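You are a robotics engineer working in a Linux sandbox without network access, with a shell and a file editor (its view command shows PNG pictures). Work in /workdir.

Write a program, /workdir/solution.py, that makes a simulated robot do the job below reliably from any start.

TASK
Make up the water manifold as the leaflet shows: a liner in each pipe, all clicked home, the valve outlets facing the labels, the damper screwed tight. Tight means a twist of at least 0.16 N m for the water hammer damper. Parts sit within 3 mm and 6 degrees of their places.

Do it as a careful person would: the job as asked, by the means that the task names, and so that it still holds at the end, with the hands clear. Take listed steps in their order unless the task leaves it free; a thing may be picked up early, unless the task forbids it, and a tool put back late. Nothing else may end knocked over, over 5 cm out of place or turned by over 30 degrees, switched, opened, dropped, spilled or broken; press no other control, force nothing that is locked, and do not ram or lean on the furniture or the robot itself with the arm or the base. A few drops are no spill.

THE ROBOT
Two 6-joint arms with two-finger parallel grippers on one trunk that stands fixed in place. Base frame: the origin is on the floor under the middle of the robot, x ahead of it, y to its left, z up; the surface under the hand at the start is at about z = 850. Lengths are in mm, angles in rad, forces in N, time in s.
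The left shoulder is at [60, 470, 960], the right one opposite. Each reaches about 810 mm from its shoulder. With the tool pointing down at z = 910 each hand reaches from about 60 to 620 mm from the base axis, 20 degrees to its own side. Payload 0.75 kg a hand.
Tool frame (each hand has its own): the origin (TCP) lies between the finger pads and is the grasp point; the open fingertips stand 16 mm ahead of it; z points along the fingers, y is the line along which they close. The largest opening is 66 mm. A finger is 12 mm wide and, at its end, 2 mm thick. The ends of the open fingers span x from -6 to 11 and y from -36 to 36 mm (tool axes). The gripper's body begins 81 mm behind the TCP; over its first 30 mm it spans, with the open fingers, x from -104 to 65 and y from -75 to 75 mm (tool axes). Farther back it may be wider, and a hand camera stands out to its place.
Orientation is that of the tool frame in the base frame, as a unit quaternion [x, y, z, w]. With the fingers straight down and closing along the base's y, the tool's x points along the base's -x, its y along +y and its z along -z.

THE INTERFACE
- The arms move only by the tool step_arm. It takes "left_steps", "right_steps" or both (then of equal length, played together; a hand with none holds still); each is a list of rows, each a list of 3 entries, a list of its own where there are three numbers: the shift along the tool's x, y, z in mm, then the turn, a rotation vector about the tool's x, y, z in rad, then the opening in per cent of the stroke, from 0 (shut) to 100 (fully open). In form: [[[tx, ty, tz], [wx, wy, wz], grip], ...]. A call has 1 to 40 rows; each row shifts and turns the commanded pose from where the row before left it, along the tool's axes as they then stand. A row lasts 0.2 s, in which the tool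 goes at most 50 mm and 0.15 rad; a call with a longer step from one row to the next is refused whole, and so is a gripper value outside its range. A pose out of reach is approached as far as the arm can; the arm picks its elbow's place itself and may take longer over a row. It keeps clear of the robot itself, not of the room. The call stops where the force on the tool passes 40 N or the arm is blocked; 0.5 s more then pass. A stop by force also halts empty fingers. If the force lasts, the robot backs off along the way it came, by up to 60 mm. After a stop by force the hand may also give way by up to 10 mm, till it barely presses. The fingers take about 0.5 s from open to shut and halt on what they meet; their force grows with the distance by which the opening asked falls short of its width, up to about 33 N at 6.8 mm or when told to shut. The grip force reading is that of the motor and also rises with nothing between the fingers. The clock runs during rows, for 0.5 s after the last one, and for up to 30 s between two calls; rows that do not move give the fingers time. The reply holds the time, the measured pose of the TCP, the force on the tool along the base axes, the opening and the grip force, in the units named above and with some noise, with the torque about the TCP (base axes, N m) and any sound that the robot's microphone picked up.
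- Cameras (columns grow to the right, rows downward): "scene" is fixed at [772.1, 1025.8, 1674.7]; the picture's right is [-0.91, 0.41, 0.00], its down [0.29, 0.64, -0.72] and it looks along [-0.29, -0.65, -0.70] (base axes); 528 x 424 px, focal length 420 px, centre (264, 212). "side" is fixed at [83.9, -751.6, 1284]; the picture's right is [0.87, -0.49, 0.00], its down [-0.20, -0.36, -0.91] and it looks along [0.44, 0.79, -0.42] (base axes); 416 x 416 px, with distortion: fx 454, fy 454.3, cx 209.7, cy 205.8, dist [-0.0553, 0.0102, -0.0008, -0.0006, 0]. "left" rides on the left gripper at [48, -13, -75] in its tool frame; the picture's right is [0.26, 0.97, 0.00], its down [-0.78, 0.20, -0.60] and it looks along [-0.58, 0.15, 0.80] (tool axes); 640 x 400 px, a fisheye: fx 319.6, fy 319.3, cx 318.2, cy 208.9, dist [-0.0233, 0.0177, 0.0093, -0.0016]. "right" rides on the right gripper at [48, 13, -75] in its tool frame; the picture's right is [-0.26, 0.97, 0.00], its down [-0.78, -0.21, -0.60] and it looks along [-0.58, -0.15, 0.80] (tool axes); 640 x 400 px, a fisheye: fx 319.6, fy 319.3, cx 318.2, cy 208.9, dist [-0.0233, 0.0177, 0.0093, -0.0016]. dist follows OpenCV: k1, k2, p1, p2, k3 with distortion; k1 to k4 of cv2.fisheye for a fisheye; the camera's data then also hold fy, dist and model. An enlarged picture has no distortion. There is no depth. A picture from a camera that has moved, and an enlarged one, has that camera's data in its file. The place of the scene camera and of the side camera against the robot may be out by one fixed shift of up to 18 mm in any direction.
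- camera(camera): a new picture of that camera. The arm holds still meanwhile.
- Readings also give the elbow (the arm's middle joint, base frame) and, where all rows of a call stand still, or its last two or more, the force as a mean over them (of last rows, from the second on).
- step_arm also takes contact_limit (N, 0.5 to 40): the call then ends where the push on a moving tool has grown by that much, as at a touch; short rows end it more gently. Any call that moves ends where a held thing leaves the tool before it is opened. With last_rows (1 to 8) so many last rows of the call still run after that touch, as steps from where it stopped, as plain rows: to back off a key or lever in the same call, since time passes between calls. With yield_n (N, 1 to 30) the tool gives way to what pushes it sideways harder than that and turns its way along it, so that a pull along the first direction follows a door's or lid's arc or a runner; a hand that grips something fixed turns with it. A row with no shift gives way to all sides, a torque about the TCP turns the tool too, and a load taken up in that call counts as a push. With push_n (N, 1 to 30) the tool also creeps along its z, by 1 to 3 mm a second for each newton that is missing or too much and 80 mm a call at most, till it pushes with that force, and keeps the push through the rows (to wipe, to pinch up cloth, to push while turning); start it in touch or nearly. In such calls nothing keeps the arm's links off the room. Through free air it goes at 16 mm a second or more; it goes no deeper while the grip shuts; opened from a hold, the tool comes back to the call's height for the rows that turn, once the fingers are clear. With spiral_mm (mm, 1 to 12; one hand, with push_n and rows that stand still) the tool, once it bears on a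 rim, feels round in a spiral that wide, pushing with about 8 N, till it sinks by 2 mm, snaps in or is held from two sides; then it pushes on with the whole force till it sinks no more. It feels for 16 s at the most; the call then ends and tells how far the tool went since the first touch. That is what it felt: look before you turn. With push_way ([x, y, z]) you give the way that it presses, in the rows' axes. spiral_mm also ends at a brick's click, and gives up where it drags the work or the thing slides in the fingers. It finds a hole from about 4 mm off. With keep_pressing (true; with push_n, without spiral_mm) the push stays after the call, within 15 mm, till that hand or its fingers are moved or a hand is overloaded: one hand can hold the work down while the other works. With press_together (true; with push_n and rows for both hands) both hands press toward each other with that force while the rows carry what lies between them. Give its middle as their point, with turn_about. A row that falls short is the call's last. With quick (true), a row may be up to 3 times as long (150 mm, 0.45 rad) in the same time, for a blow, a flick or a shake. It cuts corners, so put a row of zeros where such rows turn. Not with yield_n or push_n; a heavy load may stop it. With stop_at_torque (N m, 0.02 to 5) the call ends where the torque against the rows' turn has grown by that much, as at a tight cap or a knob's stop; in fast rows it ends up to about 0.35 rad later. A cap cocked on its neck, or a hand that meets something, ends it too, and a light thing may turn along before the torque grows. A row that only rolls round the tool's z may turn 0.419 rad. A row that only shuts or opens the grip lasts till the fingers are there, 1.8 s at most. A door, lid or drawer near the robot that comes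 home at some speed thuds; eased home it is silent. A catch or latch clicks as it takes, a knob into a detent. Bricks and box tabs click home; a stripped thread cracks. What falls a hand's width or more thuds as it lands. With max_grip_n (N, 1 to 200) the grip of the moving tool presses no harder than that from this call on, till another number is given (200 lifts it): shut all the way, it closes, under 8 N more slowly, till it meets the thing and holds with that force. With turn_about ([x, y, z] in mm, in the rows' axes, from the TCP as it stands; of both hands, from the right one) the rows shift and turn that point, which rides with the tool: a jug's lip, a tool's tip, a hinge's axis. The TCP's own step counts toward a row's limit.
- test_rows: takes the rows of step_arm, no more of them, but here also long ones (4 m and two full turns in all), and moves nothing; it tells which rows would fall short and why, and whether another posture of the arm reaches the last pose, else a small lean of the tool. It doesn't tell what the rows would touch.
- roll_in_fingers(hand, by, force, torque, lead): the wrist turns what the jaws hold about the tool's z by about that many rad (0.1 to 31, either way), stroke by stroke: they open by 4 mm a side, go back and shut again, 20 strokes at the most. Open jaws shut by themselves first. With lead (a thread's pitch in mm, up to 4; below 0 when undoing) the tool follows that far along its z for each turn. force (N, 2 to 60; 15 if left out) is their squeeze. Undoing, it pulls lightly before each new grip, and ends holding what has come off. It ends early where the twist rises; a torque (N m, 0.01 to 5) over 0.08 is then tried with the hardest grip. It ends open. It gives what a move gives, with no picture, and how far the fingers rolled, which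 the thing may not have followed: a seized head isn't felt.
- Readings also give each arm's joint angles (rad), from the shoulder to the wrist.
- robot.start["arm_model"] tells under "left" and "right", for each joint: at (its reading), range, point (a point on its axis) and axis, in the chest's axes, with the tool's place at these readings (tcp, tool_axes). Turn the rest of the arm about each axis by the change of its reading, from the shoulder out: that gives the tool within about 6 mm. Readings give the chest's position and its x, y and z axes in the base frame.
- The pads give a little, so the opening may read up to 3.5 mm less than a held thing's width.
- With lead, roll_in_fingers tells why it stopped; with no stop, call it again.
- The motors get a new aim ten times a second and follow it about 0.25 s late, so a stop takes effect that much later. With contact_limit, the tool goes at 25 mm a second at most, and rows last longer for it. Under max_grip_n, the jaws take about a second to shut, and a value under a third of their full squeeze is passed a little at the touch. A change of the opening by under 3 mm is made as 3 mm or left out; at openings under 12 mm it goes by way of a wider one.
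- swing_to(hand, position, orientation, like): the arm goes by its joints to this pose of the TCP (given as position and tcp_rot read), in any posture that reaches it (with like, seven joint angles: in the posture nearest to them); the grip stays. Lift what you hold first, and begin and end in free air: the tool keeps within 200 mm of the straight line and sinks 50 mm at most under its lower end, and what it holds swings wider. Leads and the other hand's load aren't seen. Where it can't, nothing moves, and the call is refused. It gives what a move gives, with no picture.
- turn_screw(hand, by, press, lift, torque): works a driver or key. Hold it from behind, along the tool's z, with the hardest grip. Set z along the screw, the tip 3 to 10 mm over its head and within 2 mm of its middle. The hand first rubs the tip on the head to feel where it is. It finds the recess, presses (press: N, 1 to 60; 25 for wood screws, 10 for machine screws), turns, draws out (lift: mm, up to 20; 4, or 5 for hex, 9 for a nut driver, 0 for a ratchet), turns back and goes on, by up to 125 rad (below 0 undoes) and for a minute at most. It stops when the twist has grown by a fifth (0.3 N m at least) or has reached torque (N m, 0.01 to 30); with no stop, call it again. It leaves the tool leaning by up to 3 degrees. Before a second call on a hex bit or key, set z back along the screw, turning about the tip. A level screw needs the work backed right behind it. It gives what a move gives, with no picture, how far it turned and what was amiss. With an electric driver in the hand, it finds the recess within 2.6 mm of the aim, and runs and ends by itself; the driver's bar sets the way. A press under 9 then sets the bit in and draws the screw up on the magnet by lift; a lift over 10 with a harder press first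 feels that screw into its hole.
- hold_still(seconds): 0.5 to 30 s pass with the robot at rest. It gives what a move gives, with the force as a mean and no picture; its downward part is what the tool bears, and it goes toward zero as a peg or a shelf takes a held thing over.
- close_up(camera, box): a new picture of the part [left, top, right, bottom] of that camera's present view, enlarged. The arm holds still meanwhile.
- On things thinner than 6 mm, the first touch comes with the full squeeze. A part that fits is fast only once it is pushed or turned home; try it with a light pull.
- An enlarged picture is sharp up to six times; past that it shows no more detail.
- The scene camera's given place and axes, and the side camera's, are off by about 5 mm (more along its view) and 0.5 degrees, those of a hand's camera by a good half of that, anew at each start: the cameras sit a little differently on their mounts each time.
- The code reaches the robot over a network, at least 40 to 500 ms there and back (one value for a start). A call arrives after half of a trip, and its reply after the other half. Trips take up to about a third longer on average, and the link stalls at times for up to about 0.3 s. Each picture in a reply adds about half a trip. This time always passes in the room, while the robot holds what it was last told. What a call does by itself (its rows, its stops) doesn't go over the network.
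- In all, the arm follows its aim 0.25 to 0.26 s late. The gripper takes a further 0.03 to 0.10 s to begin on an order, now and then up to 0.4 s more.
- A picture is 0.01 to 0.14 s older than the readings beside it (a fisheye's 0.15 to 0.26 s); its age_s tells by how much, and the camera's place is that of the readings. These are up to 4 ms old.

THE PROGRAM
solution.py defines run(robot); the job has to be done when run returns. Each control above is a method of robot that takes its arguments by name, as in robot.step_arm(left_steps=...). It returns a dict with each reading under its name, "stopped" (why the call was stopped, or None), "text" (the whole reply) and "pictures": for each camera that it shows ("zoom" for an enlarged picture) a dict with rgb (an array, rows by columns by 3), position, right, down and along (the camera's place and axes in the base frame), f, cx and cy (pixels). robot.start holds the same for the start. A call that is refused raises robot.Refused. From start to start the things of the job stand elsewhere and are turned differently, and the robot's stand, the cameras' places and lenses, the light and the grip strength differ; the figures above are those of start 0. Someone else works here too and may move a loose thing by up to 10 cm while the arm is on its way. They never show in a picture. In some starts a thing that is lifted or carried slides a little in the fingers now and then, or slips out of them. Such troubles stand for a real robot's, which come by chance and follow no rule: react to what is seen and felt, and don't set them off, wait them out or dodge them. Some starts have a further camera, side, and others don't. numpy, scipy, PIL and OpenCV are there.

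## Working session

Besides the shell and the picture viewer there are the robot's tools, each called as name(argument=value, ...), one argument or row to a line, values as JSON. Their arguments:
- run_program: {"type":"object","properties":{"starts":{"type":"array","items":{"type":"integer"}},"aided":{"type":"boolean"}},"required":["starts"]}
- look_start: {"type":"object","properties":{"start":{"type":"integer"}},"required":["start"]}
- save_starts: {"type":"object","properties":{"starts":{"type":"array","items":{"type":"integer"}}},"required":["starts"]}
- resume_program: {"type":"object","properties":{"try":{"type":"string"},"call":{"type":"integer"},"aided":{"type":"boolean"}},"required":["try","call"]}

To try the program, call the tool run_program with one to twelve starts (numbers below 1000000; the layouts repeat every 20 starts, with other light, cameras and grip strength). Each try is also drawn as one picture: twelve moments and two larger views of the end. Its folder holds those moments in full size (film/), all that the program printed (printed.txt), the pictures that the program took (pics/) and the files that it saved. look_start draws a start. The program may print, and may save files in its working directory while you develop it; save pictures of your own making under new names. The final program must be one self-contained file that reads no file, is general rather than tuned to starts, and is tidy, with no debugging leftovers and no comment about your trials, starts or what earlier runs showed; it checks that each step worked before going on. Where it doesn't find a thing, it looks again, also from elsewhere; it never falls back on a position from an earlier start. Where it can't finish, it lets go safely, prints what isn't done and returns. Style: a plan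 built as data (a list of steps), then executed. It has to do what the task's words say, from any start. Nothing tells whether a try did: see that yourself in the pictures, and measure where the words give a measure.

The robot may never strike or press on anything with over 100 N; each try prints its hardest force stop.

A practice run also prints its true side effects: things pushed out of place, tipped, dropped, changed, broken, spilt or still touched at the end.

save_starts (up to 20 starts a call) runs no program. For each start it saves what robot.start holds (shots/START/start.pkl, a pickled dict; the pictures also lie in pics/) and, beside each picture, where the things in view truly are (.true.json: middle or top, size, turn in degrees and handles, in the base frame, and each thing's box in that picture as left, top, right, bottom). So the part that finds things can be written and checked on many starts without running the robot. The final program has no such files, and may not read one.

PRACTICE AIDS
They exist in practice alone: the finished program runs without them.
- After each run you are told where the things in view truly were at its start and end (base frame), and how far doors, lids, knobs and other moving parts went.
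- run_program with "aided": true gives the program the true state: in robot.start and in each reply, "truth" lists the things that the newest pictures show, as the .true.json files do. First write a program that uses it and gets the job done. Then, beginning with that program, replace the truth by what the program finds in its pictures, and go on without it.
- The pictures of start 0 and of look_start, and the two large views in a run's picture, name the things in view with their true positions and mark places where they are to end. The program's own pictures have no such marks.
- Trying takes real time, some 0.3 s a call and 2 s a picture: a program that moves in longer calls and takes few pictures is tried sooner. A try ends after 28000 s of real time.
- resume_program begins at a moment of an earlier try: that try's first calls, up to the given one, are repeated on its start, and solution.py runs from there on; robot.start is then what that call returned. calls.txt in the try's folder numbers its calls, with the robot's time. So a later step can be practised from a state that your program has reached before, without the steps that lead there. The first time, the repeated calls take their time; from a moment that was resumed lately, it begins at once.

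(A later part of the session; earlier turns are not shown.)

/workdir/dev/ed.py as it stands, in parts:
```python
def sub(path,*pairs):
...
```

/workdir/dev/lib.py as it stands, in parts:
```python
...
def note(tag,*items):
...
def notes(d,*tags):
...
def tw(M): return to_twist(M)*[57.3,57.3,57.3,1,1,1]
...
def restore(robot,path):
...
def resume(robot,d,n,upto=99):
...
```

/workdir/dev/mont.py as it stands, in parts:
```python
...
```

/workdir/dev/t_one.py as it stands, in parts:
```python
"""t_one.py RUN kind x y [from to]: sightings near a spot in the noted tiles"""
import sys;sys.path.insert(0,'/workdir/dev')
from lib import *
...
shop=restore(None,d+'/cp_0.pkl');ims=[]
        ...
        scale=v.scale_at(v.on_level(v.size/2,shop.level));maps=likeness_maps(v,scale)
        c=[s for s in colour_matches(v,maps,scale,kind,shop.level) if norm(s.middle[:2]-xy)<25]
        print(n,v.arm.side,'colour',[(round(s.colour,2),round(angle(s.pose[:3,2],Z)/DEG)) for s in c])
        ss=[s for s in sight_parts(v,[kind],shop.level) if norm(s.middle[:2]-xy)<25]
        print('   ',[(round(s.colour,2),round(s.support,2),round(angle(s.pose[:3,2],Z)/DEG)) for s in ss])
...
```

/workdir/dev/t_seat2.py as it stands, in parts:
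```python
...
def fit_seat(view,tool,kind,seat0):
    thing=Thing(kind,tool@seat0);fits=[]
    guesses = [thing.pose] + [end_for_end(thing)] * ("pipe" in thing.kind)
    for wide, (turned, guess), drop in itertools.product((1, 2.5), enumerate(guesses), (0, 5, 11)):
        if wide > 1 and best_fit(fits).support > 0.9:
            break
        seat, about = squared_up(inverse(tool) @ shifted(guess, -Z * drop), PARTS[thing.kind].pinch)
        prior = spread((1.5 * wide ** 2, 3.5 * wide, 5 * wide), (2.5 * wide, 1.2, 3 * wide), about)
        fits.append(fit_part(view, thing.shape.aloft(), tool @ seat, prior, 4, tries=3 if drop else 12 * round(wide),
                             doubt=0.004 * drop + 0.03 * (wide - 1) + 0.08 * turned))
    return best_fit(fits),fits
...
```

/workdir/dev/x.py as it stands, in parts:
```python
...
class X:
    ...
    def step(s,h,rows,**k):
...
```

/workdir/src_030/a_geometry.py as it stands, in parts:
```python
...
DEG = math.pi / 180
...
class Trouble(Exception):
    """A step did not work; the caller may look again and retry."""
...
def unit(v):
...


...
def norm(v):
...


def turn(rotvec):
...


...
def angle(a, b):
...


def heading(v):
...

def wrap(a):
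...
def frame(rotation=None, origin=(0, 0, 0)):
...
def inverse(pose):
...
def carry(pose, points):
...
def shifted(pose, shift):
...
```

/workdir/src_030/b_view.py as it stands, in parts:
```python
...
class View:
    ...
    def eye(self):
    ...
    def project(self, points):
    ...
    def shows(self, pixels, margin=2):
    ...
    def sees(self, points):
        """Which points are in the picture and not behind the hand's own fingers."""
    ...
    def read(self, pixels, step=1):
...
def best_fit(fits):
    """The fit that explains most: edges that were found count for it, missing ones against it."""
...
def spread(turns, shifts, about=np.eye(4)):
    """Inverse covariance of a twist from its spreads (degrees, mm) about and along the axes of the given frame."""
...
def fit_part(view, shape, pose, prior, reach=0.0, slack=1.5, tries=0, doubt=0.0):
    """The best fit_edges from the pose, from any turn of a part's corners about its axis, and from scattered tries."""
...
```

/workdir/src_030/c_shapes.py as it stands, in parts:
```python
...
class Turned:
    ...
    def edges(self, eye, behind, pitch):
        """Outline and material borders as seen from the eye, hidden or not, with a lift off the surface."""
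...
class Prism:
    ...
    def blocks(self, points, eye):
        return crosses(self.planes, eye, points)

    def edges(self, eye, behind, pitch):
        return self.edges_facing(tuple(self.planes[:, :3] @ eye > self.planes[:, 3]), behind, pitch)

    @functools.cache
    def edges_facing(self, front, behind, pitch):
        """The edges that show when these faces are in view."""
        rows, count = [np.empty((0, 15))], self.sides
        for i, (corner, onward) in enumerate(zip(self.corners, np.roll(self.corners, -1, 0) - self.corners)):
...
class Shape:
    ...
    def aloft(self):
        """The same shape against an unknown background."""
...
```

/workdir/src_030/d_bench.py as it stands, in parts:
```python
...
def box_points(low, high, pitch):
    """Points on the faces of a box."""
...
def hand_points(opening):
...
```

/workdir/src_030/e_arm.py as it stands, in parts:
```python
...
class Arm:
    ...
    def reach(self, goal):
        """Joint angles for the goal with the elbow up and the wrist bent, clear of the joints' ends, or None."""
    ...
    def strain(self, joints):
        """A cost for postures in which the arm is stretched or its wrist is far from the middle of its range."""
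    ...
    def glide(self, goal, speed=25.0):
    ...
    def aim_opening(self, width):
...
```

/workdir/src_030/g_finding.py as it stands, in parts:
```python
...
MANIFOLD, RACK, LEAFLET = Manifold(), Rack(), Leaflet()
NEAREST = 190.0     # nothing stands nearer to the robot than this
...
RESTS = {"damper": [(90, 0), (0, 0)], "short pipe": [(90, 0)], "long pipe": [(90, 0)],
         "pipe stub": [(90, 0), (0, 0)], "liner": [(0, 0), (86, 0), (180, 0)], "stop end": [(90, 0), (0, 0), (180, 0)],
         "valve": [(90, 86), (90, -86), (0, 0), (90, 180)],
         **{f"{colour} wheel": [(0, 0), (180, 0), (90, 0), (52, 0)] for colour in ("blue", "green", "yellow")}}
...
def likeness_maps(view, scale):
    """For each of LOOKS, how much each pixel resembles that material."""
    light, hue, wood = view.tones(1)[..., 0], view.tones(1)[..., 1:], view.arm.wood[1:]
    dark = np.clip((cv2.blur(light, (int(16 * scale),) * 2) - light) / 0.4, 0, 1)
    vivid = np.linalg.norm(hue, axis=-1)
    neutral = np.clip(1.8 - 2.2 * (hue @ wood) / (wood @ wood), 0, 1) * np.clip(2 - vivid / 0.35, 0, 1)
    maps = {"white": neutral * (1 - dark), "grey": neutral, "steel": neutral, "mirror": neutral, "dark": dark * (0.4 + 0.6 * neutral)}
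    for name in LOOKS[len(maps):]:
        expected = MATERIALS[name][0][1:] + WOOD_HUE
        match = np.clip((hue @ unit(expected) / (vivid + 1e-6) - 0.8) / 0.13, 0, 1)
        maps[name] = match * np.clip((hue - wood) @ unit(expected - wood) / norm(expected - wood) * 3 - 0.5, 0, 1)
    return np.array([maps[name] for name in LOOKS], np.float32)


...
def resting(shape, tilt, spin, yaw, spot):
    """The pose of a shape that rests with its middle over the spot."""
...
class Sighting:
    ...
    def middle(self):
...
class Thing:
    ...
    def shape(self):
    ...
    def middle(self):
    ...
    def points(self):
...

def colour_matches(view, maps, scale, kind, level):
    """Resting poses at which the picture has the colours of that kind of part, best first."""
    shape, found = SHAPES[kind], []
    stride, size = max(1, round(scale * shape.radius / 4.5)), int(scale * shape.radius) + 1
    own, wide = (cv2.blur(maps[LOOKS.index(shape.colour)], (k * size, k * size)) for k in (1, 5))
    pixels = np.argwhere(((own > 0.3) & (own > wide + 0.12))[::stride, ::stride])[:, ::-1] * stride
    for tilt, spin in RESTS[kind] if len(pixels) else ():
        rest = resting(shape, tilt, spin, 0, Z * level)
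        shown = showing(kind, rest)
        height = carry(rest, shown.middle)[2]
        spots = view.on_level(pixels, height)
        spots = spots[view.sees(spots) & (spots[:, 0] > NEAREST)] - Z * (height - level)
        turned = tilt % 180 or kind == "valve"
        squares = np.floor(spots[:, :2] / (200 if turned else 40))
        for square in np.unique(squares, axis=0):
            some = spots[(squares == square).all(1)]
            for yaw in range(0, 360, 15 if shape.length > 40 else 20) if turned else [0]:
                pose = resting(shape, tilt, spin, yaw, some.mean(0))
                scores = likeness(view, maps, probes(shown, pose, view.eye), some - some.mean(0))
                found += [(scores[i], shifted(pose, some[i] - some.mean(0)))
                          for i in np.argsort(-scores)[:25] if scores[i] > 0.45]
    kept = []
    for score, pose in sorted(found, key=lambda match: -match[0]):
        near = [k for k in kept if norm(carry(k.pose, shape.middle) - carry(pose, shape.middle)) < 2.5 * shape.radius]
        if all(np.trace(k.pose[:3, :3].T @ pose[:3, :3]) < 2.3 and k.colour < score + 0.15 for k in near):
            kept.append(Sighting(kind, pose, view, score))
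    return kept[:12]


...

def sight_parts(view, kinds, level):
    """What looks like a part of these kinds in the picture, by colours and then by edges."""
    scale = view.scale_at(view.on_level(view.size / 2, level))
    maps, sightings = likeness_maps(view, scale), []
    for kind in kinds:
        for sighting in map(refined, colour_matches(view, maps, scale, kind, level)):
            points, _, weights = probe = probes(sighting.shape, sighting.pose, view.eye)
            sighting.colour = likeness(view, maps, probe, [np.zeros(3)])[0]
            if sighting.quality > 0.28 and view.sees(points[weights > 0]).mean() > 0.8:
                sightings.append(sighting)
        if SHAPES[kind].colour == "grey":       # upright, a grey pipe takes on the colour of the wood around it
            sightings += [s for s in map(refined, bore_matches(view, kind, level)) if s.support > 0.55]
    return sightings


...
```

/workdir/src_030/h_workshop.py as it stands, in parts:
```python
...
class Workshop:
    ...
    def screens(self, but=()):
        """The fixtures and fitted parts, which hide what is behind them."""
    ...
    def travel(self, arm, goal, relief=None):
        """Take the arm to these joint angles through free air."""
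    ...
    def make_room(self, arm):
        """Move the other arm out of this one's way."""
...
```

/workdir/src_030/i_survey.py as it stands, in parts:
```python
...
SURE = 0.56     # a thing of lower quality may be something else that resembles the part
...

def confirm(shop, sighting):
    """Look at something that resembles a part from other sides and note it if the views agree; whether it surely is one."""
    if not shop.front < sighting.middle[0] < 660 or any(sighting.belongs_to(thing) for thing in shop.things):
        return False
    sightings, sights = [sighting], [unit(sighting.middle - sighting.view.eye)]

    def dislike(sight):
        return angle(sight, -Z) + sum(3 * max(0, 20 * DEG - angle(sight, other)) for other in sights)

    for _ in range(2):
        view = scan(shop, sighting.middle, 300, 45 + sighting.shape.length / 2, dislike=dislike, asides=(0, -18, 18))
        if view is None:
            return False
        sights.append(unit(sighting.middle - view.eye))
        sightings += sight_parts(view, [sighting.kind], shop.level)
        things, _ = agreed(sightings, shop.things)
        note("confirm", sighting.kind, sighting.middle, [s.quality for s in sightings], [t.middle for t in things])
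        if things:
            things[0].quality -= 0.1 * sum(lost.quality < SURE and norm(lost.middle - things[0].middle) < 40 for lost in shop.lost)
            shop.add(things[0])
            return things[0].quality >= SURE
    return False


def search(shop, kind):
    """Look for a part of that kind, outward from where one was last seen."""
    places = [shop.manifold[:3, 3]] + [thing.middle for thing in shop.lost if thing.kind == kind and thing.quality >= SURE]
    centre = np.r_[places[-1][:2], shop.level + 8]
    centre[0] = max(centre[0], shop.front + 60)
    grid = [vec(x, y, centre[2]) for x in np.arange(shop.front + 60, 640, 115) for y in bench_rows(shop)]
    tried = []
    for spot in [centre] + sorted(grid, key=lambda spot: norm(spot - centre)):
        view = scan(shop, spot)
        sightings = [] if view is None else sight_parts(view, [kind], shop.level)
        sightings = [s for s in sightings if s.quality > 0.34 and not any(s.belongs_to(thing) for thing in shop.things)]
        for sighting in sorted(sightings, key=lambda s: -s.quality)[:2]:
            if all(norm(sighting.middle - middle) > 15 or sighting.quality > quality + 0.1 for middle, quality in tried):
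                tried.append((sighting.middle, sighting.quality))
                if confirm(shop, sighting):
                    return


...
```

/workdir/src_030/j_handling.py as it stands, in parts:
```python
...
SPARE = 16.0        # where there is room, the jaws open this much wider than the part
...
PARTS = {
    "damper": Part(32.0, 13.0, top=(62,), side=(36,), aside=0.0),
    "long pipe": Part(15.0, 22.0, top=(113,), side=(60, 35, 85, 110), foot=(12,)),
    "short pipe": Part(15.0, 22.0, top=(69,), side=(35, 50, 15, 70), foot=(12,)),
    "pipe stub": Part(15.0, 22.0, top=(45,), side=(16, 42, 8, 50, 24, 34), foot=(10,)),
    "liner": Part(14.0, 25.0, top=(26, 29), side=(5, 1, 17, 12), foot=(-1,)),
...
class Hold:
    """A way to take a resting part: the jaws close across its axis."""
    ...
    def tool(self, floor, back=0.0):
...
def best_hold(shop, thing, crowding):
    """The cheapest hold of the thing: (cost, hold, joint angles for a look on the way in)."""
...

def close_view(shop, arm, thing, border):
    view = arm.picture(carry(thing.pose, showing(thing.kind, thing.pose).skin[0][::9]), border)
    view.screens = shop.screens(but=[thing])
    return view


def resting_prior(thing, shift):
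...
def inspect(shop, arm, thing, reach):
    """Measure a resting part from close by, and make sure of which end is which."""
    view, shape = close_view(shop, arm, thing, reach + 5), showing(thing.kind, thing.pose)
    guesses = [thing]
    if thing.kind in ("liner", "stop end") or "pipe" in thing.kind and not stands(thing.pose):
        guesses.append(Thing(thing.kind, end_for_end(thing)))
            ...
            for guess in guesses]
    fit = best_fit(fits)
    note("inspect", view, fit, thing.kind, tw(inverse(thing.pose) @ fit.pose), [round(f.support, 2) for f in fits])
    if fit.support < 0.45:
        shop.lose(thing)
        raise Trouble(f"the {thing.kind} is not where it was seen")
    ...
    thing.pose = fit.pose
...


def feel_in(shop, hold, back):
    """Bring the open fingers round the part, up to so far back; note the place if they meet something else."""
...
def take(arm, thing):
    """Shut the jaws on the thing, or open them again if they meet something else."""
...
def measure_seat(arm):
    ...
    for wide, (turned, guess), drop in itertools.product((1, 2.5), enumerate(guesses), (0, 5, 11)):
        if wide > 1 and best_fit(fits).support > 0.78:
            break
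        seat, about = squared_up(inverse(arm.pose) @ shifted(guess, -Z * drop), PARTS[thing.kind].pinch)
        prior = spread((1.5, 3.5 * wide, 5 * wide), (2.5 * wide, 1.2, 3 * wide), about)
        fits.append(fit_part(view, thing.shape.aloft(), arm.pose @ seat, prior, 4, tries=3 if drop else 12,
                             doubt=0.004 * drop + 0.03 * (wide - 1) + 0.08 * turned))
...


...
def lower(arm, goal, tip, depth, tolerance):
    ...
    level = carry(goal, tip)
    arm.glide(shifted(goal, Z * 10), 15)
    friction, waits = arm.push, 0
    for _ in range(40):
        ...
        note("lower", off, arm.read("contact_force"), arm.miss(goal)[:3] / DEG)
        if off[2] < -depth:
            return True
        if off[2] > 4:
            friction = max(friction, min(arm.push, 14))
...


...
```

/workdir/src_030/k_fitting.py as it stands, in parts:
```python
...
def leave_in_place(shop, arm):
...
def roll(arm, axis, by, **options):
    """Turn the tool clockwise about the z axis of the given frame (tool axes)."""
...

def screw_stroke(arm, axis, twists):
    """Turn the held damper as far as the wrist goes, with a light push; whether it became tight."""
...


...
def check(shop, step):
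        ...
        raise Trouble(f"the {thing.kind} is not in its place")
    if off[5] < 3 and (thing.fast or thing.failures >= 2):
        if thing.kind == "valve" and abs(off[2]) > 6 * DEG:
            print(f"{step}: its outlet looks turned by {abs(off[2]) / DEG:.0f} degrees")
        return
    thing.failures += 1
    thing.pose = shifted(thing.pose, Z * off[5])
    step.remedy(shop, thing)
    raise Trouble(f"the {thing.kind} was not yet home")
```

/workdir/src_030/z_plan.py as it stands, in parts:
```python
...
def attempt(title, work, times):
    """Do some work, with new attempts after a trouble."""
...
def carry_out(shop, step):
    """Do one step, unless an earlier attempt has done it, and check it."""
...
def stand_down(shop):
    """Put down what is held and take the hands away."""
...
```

View /workdir/v/m.png

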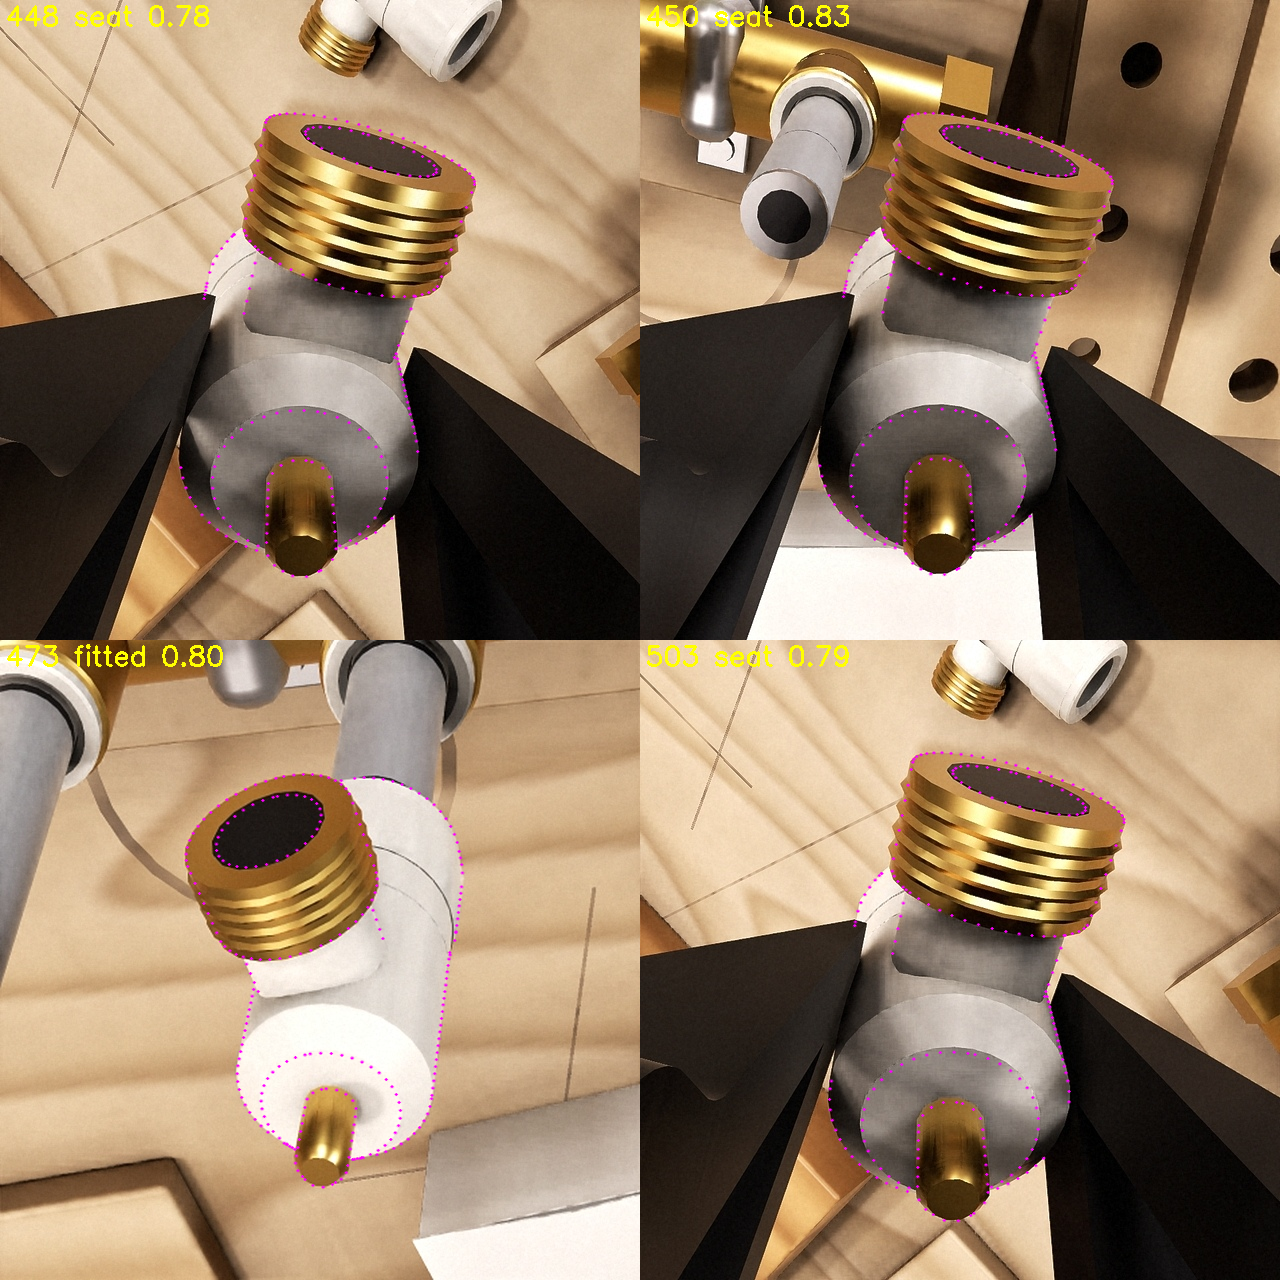

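```bash
cd /workdir; cat > /tmp/e1.py <<'EOF'
import sys; sys.path.insert(0,'/workdir/dev')
from ed import *
# 1 seat
sub('j_handling.py',
'''        if wide > 1 and best_fit(fits).support > 0.78:''','''        if wide > 1 and best_fit(fits).support > 0.9:''',
'''        prior = spread((1.5, 3.5 * wide, 5 * wide), (2.5 * wide, 1.2, 3 * wide), about)
        fits.append(fit_part(view, thing.shape.aloft(), arm.pose @ seat, prior, 4, tries=3 if drop else 12,''',
'''        prior = spread((1.5 * wide ** 2, 3.5 * wide, 5 * wide), (2.5 * wide, 1.2, 3 * wide), about)
        fits.append(fit_part(view, thing.shape.aloft(), arm.pose @ seat, prior, 4, tries=3 if drop else 12 * round(wide),''',
# 2 lower
'''    arm.glide(shifted(goal, Z * 10), 15)
    friction, waits = arm.push, 0''','''    arm.glide(shifted(goal, Z * 13), 15)
    friction, waits = arm.push, 0''',
'''        if off[2] < -depth:
            return True
        if off[2] > 4:''','''        if off[2] < -depth:
            return norm(off[:2]) < tolerance + 2.5
        if off[2] > 6.5:''',
# 5 inspect
'''    fit = best_fit(fits)
    note("inspect", view, fit, thing.kind, tw(inverse(thing.pose) @ fit.pose), [round(f.support, 2) for f in fits])
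    if fit.support < 0.45:''','''    if best_fit(fits).support < 0.72 and reach > 5 and "pipe" not in thing.kind:
        fits += [fit_part(view, shape, guess.pose, resting_prior(guess, reach / 2), reach, doubt=0.06)
                 for guess in other_rests(thing, view.eye)]
    fit = best_fit(fits)
    note("inspect", view, fit, thing.kind, tw(inverse(thing.pose) @ fit.pose), [round(f.support, 2) for f in fits[:3]], len(fits))
    if fit.support < (0.45 if thing.quality >= SURE else 0.59):''',
'''def close_view(''','''def other_rests(thing, eye):
    """The thing in each way that it may rest, with its middle on the same line of sight."""
    floor, ray = thing.points[:, 2].min(), thing.middle - eye
    for tilt, spin in RESTS[thing.kind]:
        for yaw in range(0, 360, 20) if tilt % 180 or thing.kind == "valve" else [0]:
            guess = Thing(thing.kind, resting(thing.shape, tilt, spin, yaw, Z * floor))
            yield Thing(thing.kind, shifted(guess.pose, eye + ray * (guess.middle[2] - eye[2]) / ray[2] - guess.middle))


def close_view(''')
sub('g_finding.py',
'''        if all(np.trace(k.pose[:3, :3].T @ pose[:3, :3]) < 2.3 and k.colour < score + 0.15 for k in near):
            kept.append(Sighting(kind, pose, view, score))
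    return kept[:12]''','''        margins = [0.15 if abs(k.pose[2, 2] - pose[2, 2]) < 0.1 else 0.3 for k in near]
        if all(np.trace(k.pose[:3, :3].T @ pose[:3, :3]) < 2.3 and k.colour < score + margin for k, margin in zip(near, margins)):
            kept.append(Sighting(kind, pose, view, score))
    return kept[:16]''',
'''        maps[name] = match * np.clip((hue - wood) @ unit(expected - wood) / norm(expected - wood) * 3 - 0.5, 0, 1)''',
'''        gain = 3 + 3.6 * (name == "yellow") * (view.rgb[..., 1] >= 250)     # overexposed yellow is pale
        maps[name] = match * np.clip((hue - wood) @ unit(expected - wood) / norm(expected - wood) * gain - 0.5, 0, 1)''',
# 3 shelves
'''def colour_matches(view, maps, scale, kind, level):''','''def colour_matches(view, maps, scale, kind, level, within):''',
'''        spots = spots[view.sees(spots) & (spots[:, 0] > NEAREST)] - Z * (height - level)''','''        spots = spots[view.sees(spots) & within(spots)] - Z * (height - level)''',
'''def sight_parts(view, kinds, level):
    """What looks like a part of these kinds in the picture, by colours and then by edges."""''',
'''def sight_parts(view, kinds, level, within=lambda spots: spots[:, 0] > NEAREST):
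    """What looks like a part of these kinds that rests at that level, by colours and then by edges."""''',
'''colour_matches(view, maps, scale, kind, level)):''','''colour_matches(view, maps, scale, kind, level, within)):''')
sub('c_shapes.py',
'''        return crosses(self.planes, eye, points)


def crosses''','''        return crosses(self.planes, eye, points)

    def under(self, pose, points):
        """Which points have the block, at that pose, straight under them."""
        local = carry(inverse(pose), points)
        return np.all((local > self.low) & (local < self.high + Z * 200), axis=-1)


def crosses''')
sub('i_survey.py',
'''def confirm(shop, sighting):''','''def sight_anywhere(shop, view, kind):
    """What looks like that part on the bench, on the manifold's board or on the rack."""
    sightings = sight_parts(view, [kind], shop.level)
    for block, pose in [(MANIFOLD.board, shop.manifold)] + [(step, shop.rack) for step in RACK.blocks if shop.rack is not None]:
        if view.shows(view.project(carry(pose, box_points(block.low, block.high, 20))), 0).any():
            sightings += sight_parts(view, [kind], shop.level + block.high[2], partial(block.under, pose))
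    return sightings


def confirm(shop, sighting):''',
'''        sightings += sight_parts(view, [sighting.kind], shop.level)''','''        sightings += sight_anywhere(shop, view, sighting.kind)''',
'''        sightings = [] if view is None else sight_parts(view, [kind], shop.level)''','''        sightings = [] if view is None else sight_anywhere(shop, view, kind)''')
# 4 valve
sub('k_fitting.py',
'''def screw_stroke(''','''def turn_valve(shop, thing):
    """Take a fitted valve by its top again and turn it till its outlet faces the labels."""
    arm, height, crowding, options = shop.fitter, PARTS["valve"].top[0], shop.crowding(but=[thing]), []
    for yaw in (0, math.pi):
        hold = Hold(thing, arm, yaw / DEG, 0, 0, height, PARTS["valve"].width + SPARE)
        joints = arm.reach(hold.tool(shop.level, 45))
        if joints is not None:
            options.append((crowding(carry(hold.tool(shop.level), hand_points(hold.opening))) + arm.strain(joints) - yaw, hold, joints))
    if not options:
        raise Trouble("the valve is out of reach")
    _, hold, joints = min(options, key=lambda option: option[0])
    wanted = wrap(heading(-shop.manifold[:3, 0]) - heading(thing.pose[:3, 0]))
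    shop.make_room(arm)
    arm.aim_opening(hold.opening)
    shop.travel(arm, joints)
    fit = fit_part(close_view(shop, arm, thing, 8), thing.shape.aloft(), thing.pose, spread((0.4, 0.4, 1), (2, 2, 1)), 5, tries=6)
    note("valve again", fit, tw(inverse(thing.pose) @ fit.pose))
    thing.pose = shifted(thing.pose, fit.pose[:3, 3] - thing.pose[:3, 3])
    feel_in(shop, hold, 0)
    take(arm, thing)
    goal = heading(arm.pose[:3, 1]) + wanted
    for _ in range(4):
        left = wrap(goal - heading(arm.pose[:3, 1]))
        note("turn valve", left / DEG, arm.read("torque"), arm.read("contact_force"))
        if abs(left) < 0.5 * DEG or abs(arm.read("torque")[2]) > 0.45:
            break
        roll(arm, thing.seat, -float(np.clip(left, -0.15, 0.15)))
    leave_in_place(shop, arm)


def screw_stroke(''',
'''    if off[5] < 3 and (thing.fast or thing.failures >= 2):
        if thing.kind == "valve" and abs(off[2]) > 6 * DEG:
            print(f"{step}: its outlet looks turned by {abs(off[2]) / DEG:.0f} degrees")
        return
    thing.failures += 1
    thing.pose = shifted(thing.pose, Z * off[5])
    step.remedy(shop, thing)
    raise Trouble(f"the {thing.kind} was not yet home")''',
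'''    if off[5] > 3 or not thing.fast and thing.failures < 2:
        thing.failures += 1
        thing.pose = shifted(thing.pose, Z * off[5])
        step.remedy(shop, thing)
        raise Trouble(f"the {thing.kind} was not yet home")
    if thing.kind == "valve" and abs(off[2]) > (3 + thing.failures) * DEG:
        thing.failures += 1
        thing.pose = thing.pose @ frame(turn(Z * off[2]))
        turn_valve(shop, thing)
        raise Trouble("the valve's outlet did not face the labels")''')
EOF
python3 /tmp/e1.py; head -30 src/a_geometry.py; grep -n "def box_points" -A8 src/*.py; grep -n "def shows" -A3 src/b_view.py; sed -i 's/colour_matches(v,maps,scale,kind,shop.level)/colour_matches(v,maps,scale,kind,shop.level,lambda s:s[:,0]>0)/; s/sight_parts(v,\[kind\],shop.level)/sight_anywhere(shop,v,kind)/' dev/t_one.py
```

```text
import copy
import functools
import itertools
import math
from collections import Counter
from dataclasses import dataclass, field, replace

import cv2
import numpy as np
from scipy.optimize import least_squares
from scipy.spatial import cKDTree
from scipy.spatial.transform import Rotation

# ---------------------------------------------------------------- geometry

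X, Y, Z = np.eye(3)
DEG = math.pi / 180
DOWN = np.diag([-1.0, 1.0, -1.0])       # tool axes with the fingers straight down


class Trouble(Exception):
    """A step did not work; the caller may look again and retry."""


class Lost(Exception):
    """Trying again would not help."""


# A computation that fails on an odd picture counts as a trouble, too.
TROUBLES = (Trouble, ArithmeticError, LookupError, ValueError, cv2.error)
src/d_bench.py:5:def box_points(low, high, pitch):
src/d_bench.py-6-    """Points on the faces of a box."""
src/d_bench.py-7-    grid = np.stack(np.meshgrid(*(np.linspace(a, b, max(2, round((b - a) / pitch) + 1)) for a, b in zip(low, high))), -1)
src/d_bench.py-8-    points = grid.reshape(-1, 3)
src/d_bench.py-9-    return points[((points == low) | (points == high)).any(1)]
src/d_bench.py-10-
src/d_bench.py-11-
src/d_bench.py-12-def finger_points():
src/d_bench.py-13-    rows = []
61:    def shows(self, pixels, margin=2):
62-        return np.all((pixels >= margin) & (pixels <= self.size - 1 - margin), axis=-1)
63-
64-    def sees(self, points):
```

```bash
cd /workdir; sed -i 's/partial(block.under, pose)/functools.partial(block.under, pose)/' src/i_survey.py; python3 dev/t_one.py 030_start32 liner 412 196 436 470; cat > solution.py <<'EOF'
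import sys; sys.path.insert(0,'/workdir/dev')
from lib import *
def run(robot):
    shop=restore(robot,'/workdir/runs/030_start17/cp_11.pkl')
    attempt(PLAN[10],lambda:carry_out(shop,PLAN[10]),4)
    stand_down(shop)
EOF
tail -3 runs/030_start17/calls.txt; sed -n 846,850p runs/030_start17/calls.txt | cut -c1-150
```

```text
439 left colour []
    []
440 left colour []
    []
441 left colour []
    []
442 left colour []
    []
443 left colour []
    []
1292 1836.4 s close_up
1293 1840.7 s step_arm
1294 1842.2 s step_arm
846 1223.0 s step_arm
847 1223.3 s close_up
848 1223.8 s close_up
849 1229.6 s step_arm
850 1231.1 s step_arm
```

resume_program(
  try="030_start17",
  call=848,
  aided=true,
)

```text
start 17: the program ran to its end; ended at 1247 s after 17 calls; force stops 0; side effects: none; picture: runs/031_start17/film.png
truly, at the start (base frame, mm): brass manifold middle [385.0, 130.0, 887.0], turned -90.0 degrees; pipe liner middle [280.0, 339.0, 863.0], turned -80.0 degrees; pipe liner middle [625.0, 321.0, 863.0], turned -59.0 degrees; pipe liner middle [501.0, 170.0, 863.0], turned 40.0 degrees; pipe liner middle [470.0, 212.0, 863.0], turned -80.0 degrees; short pipe middle [419.0, 391.0, 898.0], turned -91.0 degrees; appliance valve middle [300.0, 193.0, 862.0], turned 83.0 degrees; blue handwheel middle [335.0, -425.0, 861.0], turned -165.0 degrees; long pipe middle [463.0, 390.0, 920.0], turned -91.0 degrees; appliance valve middle [442.0, -180.0, 862.0], turned 113.0 degrees; green handwheel middle [334.0, -219.0, 861.0], turned -96.0 degrees; short pipe middle [375.0, 392.0, 898.0], turned -91.0 degrees; appliance valve middle [333.0, -144.0, 862.0], turned 4.0 degrees; yellow handwheel middle [418.0, -105.0, 861.0], turned -110.0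 degrees; pipe stub middle [485.0, 76.0, 857.0], turned 98.0 degrees; stop end middle [396.0, -263.0, 862.0], turned -102.0 degrees
truly, at the end (base frame, mm): brass manifold middle [353.0, 136.0, 887.0], turned -100.0 degrees; pipe liner middle [361.0, 135.0, 975.0], turned -136.0 degrees; pipe liner middle [350.0, 76.0, 949.0], turned -78.0 degrees; pipe liner middle [372.0, 194.0, 1019.0], turned 74.0 degrees; pipe liner middle [382.0, 253.0, 975.0], turned 21.0 degrees; short pipe middle [382.0, 253.0, 945.0], turned -40.0 degrees; appliance valve middle [284.0, 197.0, 862.0], turned 80.0 degrees; blue handwheel middle [335.0, -425.0, 861.0], turned -165.0 degrees; long pipe middle [371.0, 194.0, 967.0], turned -72.0 degrees; appliance valve middle [373.0, 254.0, 997.0], turned -99.0 degrees; green handwheel middle [334.0, -219.0, 861.0], turned -96.0 degrees; short pipe middle [361.0, 135.0, 945.0], turned 171.0 degrees; appliance valve middle [331.0, -141.0, 862.0], turned 1.0 degrees; yellow handwheel middle [418.0, -105.0, 861.0], turned -110.0 degrees; pipe stub middle [351.0, 76.0, 932.0], turned 111.0 degrees; stop end middle [351.0, 76.0, 957.0], turned 15.0 degrees
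valve on the sink port: the valve's outlet did not face the labels
```

```bash
cd /workdir; cat runs/031_start17/notes.txt | cut -c1-170; python3 dev/t_one.py 030_start32 liner 412 196 436 445 > /dev/null
```

```text
1 base view fit 0.89/315 [ 0.24  0.16  0.01  0.09  0.08 -0.07]
2 fitted view fit 0.79/205  valve [-0.3   0.36  6.42  0.42 -0.31  0.33] [0.79, 0.79, 0.36, 0.32] True
3 valve again fit 0.81/205 [-0.14  0.02  0.16 -0.04  0.39  0.48]
4 take valve 23.60 32.90 [3.0, -1.7, 7.9]
5 turn valve -6.42 [0.19, 0.23, -0.02] [3.0, -1.7, 7.9]
6 turn valve -0.34 [-0.02, 0.11, 0.03] [1.2, -1.2, 7.1]
7 TROUBLE valve on the sink port Trouble("the valve's outlet did not face the labels") 
8 base view fit 0.88/320 [ 0.23  0.13 -0.01 -0.21 -0.06 -0.42]
9 fitted view fit 0.78/205  valve [ 0.05  0.26  0.29  0.44 -0.33  0.39] [0.78, 0.79, 0.38, 0.33] True
```

View /workdir/v/m.png

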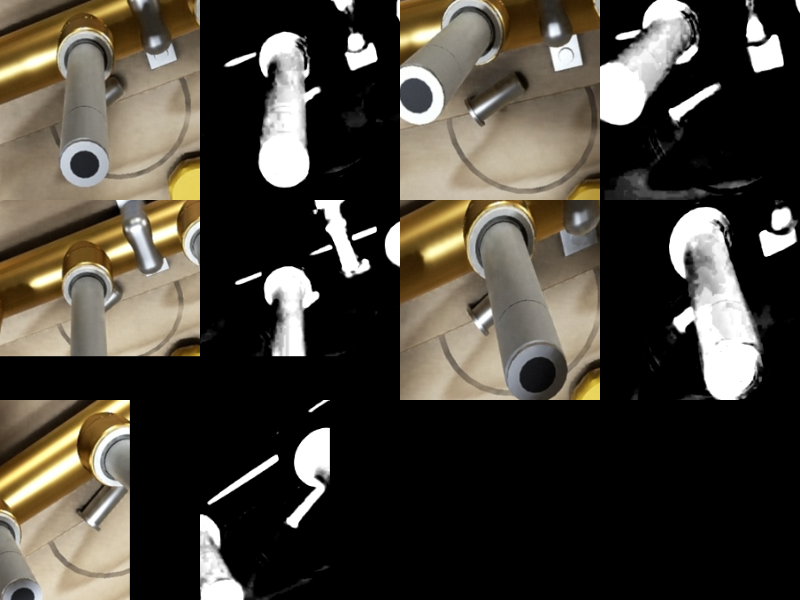

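```bash
cd /workdir; cat > /tmp/t.py <<'EOF'
import sys;sys.path.insert(0,'/workdir/dev')
from lib import *
shop=restore(None,'runs/030_start32/cp_8.pkl')
print(carry(inverse(shop.manifold),vec(412,196,874)))
for n,tag,it in notes('runs/030_start32','tile'):
    if n in (440,443):
        v=it[0];v.arm=shop.left
        for name,scr in (('all',shop.screens(but=[RACK.liner_step])),('nobody',shop.screens(but=[RACK.liner_step,MANIFOLD.body])),('none',[])):
            v.screens=scr
            print(n,name,v.sees(vec(412,196,876)[None]),[(s.middle.round(),round(s.colour,2),round(s.support,2),round(angle(s.pose[:3,2],Z)/DEG)) for s in sight_anywhere(shop,v,'liner') if norm(s.middle[:2]-(412,196))<40])
t=Thing('liner',resting(SHAPES['liner'],86,0,130,vec(412,196,869)))
for yaw in range(0,360,45):
    t=Thing('liner',resting(SHAPES['liner'],86,0,yaw,vec(412,196,869)))
    c,h,_=best_hold(shop,t,shop.crowding([t]));print(yaw,c,h and (h.yaw,h.lean,h.tilt))
EOF
python3 /tmp/t.py
```

```text
[39.02 53.35 23.84]
440 all [ True] [(array([407., 199., 876.]), np.float64(0.58), 0.64, 86), (array([407., 199., 875.]), np.float64(0.51), 0.82, 86)]
440 nobody [ True] [(array([407., 199., 876.]), np.float64(0.48), 0.61, 87), (array([407., 199., 874.]), np.float64(0.48), 0.82, 86)]
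440 none [ True] [(array([400., 233., 864.]), np.float64(0.68), 0.63, 180), (array([411., 194., 854.]), np.float64(0.6), 0.86, 86), (array([407., 199., 874.]), np.float64(0.47), 0.8, 86), (array([407., 199., 876.]), np.float64(0.48), 0.61, 87)]
443 all [False] []
443 nobody [ True] []
443 none [ True] []
0 12.928619375863363 (0, 25, 0)
45 22.367457242521436 (0, 25, 12)
90 33.850260664960516 (180, 0, -24)
135 18.566960760992245 (180, 25, 0)
180 14.369282758571975 (180, 25, 0)
225 24.16940023188221 (180, 16, 12)
270 35.172444372638225 (180, 0, 24)
315 23.83898871625235 (0, 25, 0)
```

```bash
cd /workdir; grep -n "STEP\|TROUBLE" runs/030_start32/notes.txt | cut -c1-150 | sed -n 7,14p; sed -n 395,441p runs/030_start32/notes.txt | cut -c1-150 | grep -v " lower "; awk '$1>=728 && $1<=800' runs/030_start32/moves.txt | cut -c1-120 | tail -22
```

```text
325:325 STEP liner on the washer port 922.40 cp 6 call 554
350:350 TROUBLE liner on the washer port Trouble('the liner met the rim') 
386:386 TROUBLE liner on the washer port Trouble('the liner is not in its place') 
410:410 STEP liner on the dishes port 1102.20 cp 7 call 683
438:438 STEP liner on the spare port 1171.50 cp 8 call 728
477:477 TROUBLE liner on the spare port Trouble('the jaws did not get the liner') 
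514:514 TROUBLE liner on the spare port Trouble('the jaws did not get the liner') 
623:623 TROUBLE liner on the spare port Trouble('the liner is not where it was seen') 
407 base view fit 0.85/280 [ 0.11  0.06  0.05  0.44 -0.21  0.05]
408 fitted view fit 0.98/79  liner [ 0.9   1.06 -0.    0.08 -0.38  0.5 ] [0.98, 0.29, 0.2, 0.21] True
409 lined view fit 0.94/91  fit 0.48/58
410 STEP liner on the dishes port 1102.20 cp 7 call 683
411 hold liner [308.04 215.91 863.51] left top 165 8 0 29 30.00 2.86
412 inspect view fit 0.98/116 liner [-0.29  1.   -0.22 -0.12 -0.1   3.42] [0.98, 0.45]
413 inspect view fit 0.95/127 liner [ 0.19 -0.01 -0.11  0.03  0.13 -1.36] [0.95, 0.53]
414 take liner 12.80 32.90 [0.4, -0.4, 4.3]
415 seat view fit 0.96/96 liner [-177.3    22.76  -13.04   -2.34    0.92   36.59] [ 0.07 -0.45  0.78] [ 0.14 -0.02 -0.99]
416 yaw 315.00 0.68 0.48 [ -8.42  -0.51 -26.42]
417 seat view fit 0.93/98 liner [177.94 -22.95  12.62  -2.27   0.47  37.37] [ 1.65 -1.12  0.52] [ 0.14 -0.02 -0.99]
418 target view fit 0.99/72  [-0.01 -0.   -0.    0.57 -0.09  0.04]
435 base view fit 0.84/261 [ 0.12  0.13 -0.02 -0.35  0.11  0.12]
436 fitted view fit 0.97/80  liner [ 0.83  1.12 -0.    0.14 -0.27  0.22] [0.97, 0.26, 0.27, 0.25] True
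437 lined view fit 0.95/92  fit 0.46/58
438 STEP liner on the spare port 1171.50 cp 8 call 728
439 tile view [373.73 206.42 858.16]
440 tile view [425.   236.59 858.16]
441 tile view [310.   236.59 858.16]
764 right step_arm {} 5 t 1242.9 [ 269.43 -122.3  1160.1 ] F [-5.4, -9.3, -8.7] op 66.0 0.0  
766 right step_arm {} 7 t 1246.7 [ 457.17 -176.65 1145.8 ] F [0.0, 0.3, 2.0] op 66.0 0.2  
768 right step_arm {} 5 t 1250.1 [ 392.85 -251.85 1155.48] F [8.8, 6.6, 6.2] op 66.0 0.1  
770 right step_arm {} 5 t 1253.5 [ 275.93 -263.36 1162.57] F [5.0, 4.9, 4.3] op 66.0 0.0  
772 right step_arm {} 6 t 1256.8 [ 440.22 -282.13 1149.4 ] F [-8.4, -3.3, -5.0] op 66.0 0.0  
774 right step_arm {} 5 t 1260.0 [ 392.63 -365.46 1157.33] F [8.8, 2.5, 5.8] op 66.0 0.0  
776 right step_arm {} 5 t 1263.5 [ 273.38 -373.53 1164.16] F [5.9, 1.3, 4.8] op 66.0 0.1  
778 right step_arm {} 6 t 1267.2 [ 436.22 -377.18 1143.98] F [-7.4, -0.5, -3.8] op 66.0 0.1  
780 right step_arm {} 5 t 1270.5 [ 391.93 -475.36 1156.28] F [1.2, 0.6, -2.9] op 66.0 0.1  
782 right step_arm {} 8 t 1274.6 [ 529.54 -574.23 1085.6 ] F [-12.3, 5.2, -6.6] op 66.0 0.0  
784 right step_arm {} 5 t 1277.9 [ 543.94 -504.31 1071.36] F [15.7, -1.8, 5.6] op 66.0 0.0  
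786 right step_arm {} 8 t 1281.9 [ 309.83 -433.8  1164.7 ] F [5.9, 0.3, 4.2] op 66.0 0.1  
788 right step_arm {} 6 t 1285.9 [ 474.11 -431.64 1150.44] F [-8.4, -0.6, -4.6] op 66.0 0.0  
790 right step_arm {} 7 t 1289.7 [ 546.73 -605.08 1080.85] F [-5.0, 2.2, -1.7] op 66.0 0.2  
792 right step_arm {} 24 t 1297.0 [ 552.48 -535.58  995.25] F [12.4, -0.9, 1.4] op 30.0 0.0  
793 right step_arm {} 2 t 1298.4 [ 550.99 -533.91  953.58] F [12.3, -1.9, 1.3] op 30.0 0.1  
795 right step_arm {'contact_limit': np.float64(13.0)} 10 t 1303.4 [ 550.24 -540.93  909.57] F [1.4, -0.5, 3.8] op 30.0 
796 right step_arm {} 1 t 1304.6 [ 549.05 -541.6   899.24] F [0.5, 0.1, 2.3] op 30.0 0.1  
797 right step_arm {} 1 t 1305.8 [ 546.85 -543.75  893.87] F [-5.6, 0.9, -0.2] op 30.0 0.1  
798 right step_arm {} 1 t 1307.0 [ 547.64 -543.88  895.38] F [-10.6, 1.5, -1.3] op 30.0 0.0  
799 right step_arm {} 1 t 1308.1 [ 548.98 -543.71  895.38] F [3.5, 0.5, 1.3] op 30.0 0.1  
800 right step_arm {} 1 t 1309.2 [ 549.14 -545.3   895.27] F [5.2, -0.9, 1.3] op 30.0 0.0  
```

```bash
cd /workdir; cat > solution.py <<'EOF'
import sys; sys.path.insert(0,'/workdir/dev')
from lib import *
def run(robot):
    resume(robot,'030_start32',8,9)
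EOF
```

```text
(no output)
```

resume_program(
  try="030_start32",
  call=728,
  aided=true,
)

```text
start 32: the program ran to its end; ended at 1805 s after 333 calls; force stops 0; side effects: none; picture: runs/032_start32/film.png
truly, at the start (base frame, mm): brass manifold middle [385.0, 130.0, 887.0], turned -90.0 degrees; pipe liner middle [285.0, 407.0, 863.0], turned 172.0 degrees; pipe liner middle [376.0, 350.0, 869.0], turned -91.0 degrees; pipe liner middle [294.0, 17.0, 863.0], turned 147.0 degrees; pipe liner middle [312.0, 215.0, 863.0], turned 108.0 degrees; short pipe middle [421.0, 406.0, 898.0], turned -91.0 degrees; appliance valve middle [472.0, -17.0, 862.0], turned 2.0 degrees; blue handwheel middle [477.0, 125.0, 861.0], turned 170.0 degrees; long pipe middle [465.0, 405.0, 920.0], turned -91.0 degrees; appliance valve middle [469.0, 55.0, 862.0], turned -126.0 degrees; green handwheel middle [307.0, -73.0, 861.0], turned -16.0 degrees; short pipe middle [377.0, 406.0, 898.0], turned -91.0 degrees; appliance valve middle [403.0, -382.0, 862.0], turned -171.0 degrees; yellow handwheel middle [483.0, 223.0, 861.0], turned 121.0 degrees; pipe stub middle [308.0, 295.0, 857.0], turned 15.0 degrees; stop end middle [468.0, -142.0, 862.0], turned -107.0 degrees
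truly, at the end (base frame, mm): brass manifold middle [365.0, 147.0, 887.0], turned -96.0 degrees; pipe liner middle [385.0, 266.0, 975.0], turned -144.0 degrees; pipe liner middle [366.0, 86.0, 949.0], turned 53.0 degrees; pipe liner middle [379.0, 206.0, 1019.0], turned 125.0 degrees; pipe liner middle [372.0, 146.0, 975.0], turned -101.0 degrees; short pipe middle [373.0, 146.0, 945.0], turned -46.0 degrees; appliance valve middle [472.0, -17.0, 862.0], turned 2.0 degrees; blue handwheel middle [477.0, 125.0, 861.0], turned 170.0 degrees; long pipe middle [379.0, 206.0, 967.0], turned -69.0 degrees; appliance valve middle [469.0, 55.0, 862.0], turned -126.0 degrees; green handwheel middle [307.0, -73.0, 861.0], turned -16.0 degrees; short pipe middle [385.0, 266.0, 945.0], turned 115.0 degrees; appliance valve middle [403.0, -382.0, 862.0], turned -171.0 degrees; yellow handwheel middle [483.0, 223.0, 861.0], turned 121.0 degrees; pipe stub middle [367.0, 87.0, 932.0], turned -69.0 degrees; stop end middle [468.0, -142.0, 862.0], turned -107.0 degrees
liner on the spare port: the liner could not be taken by its top
```

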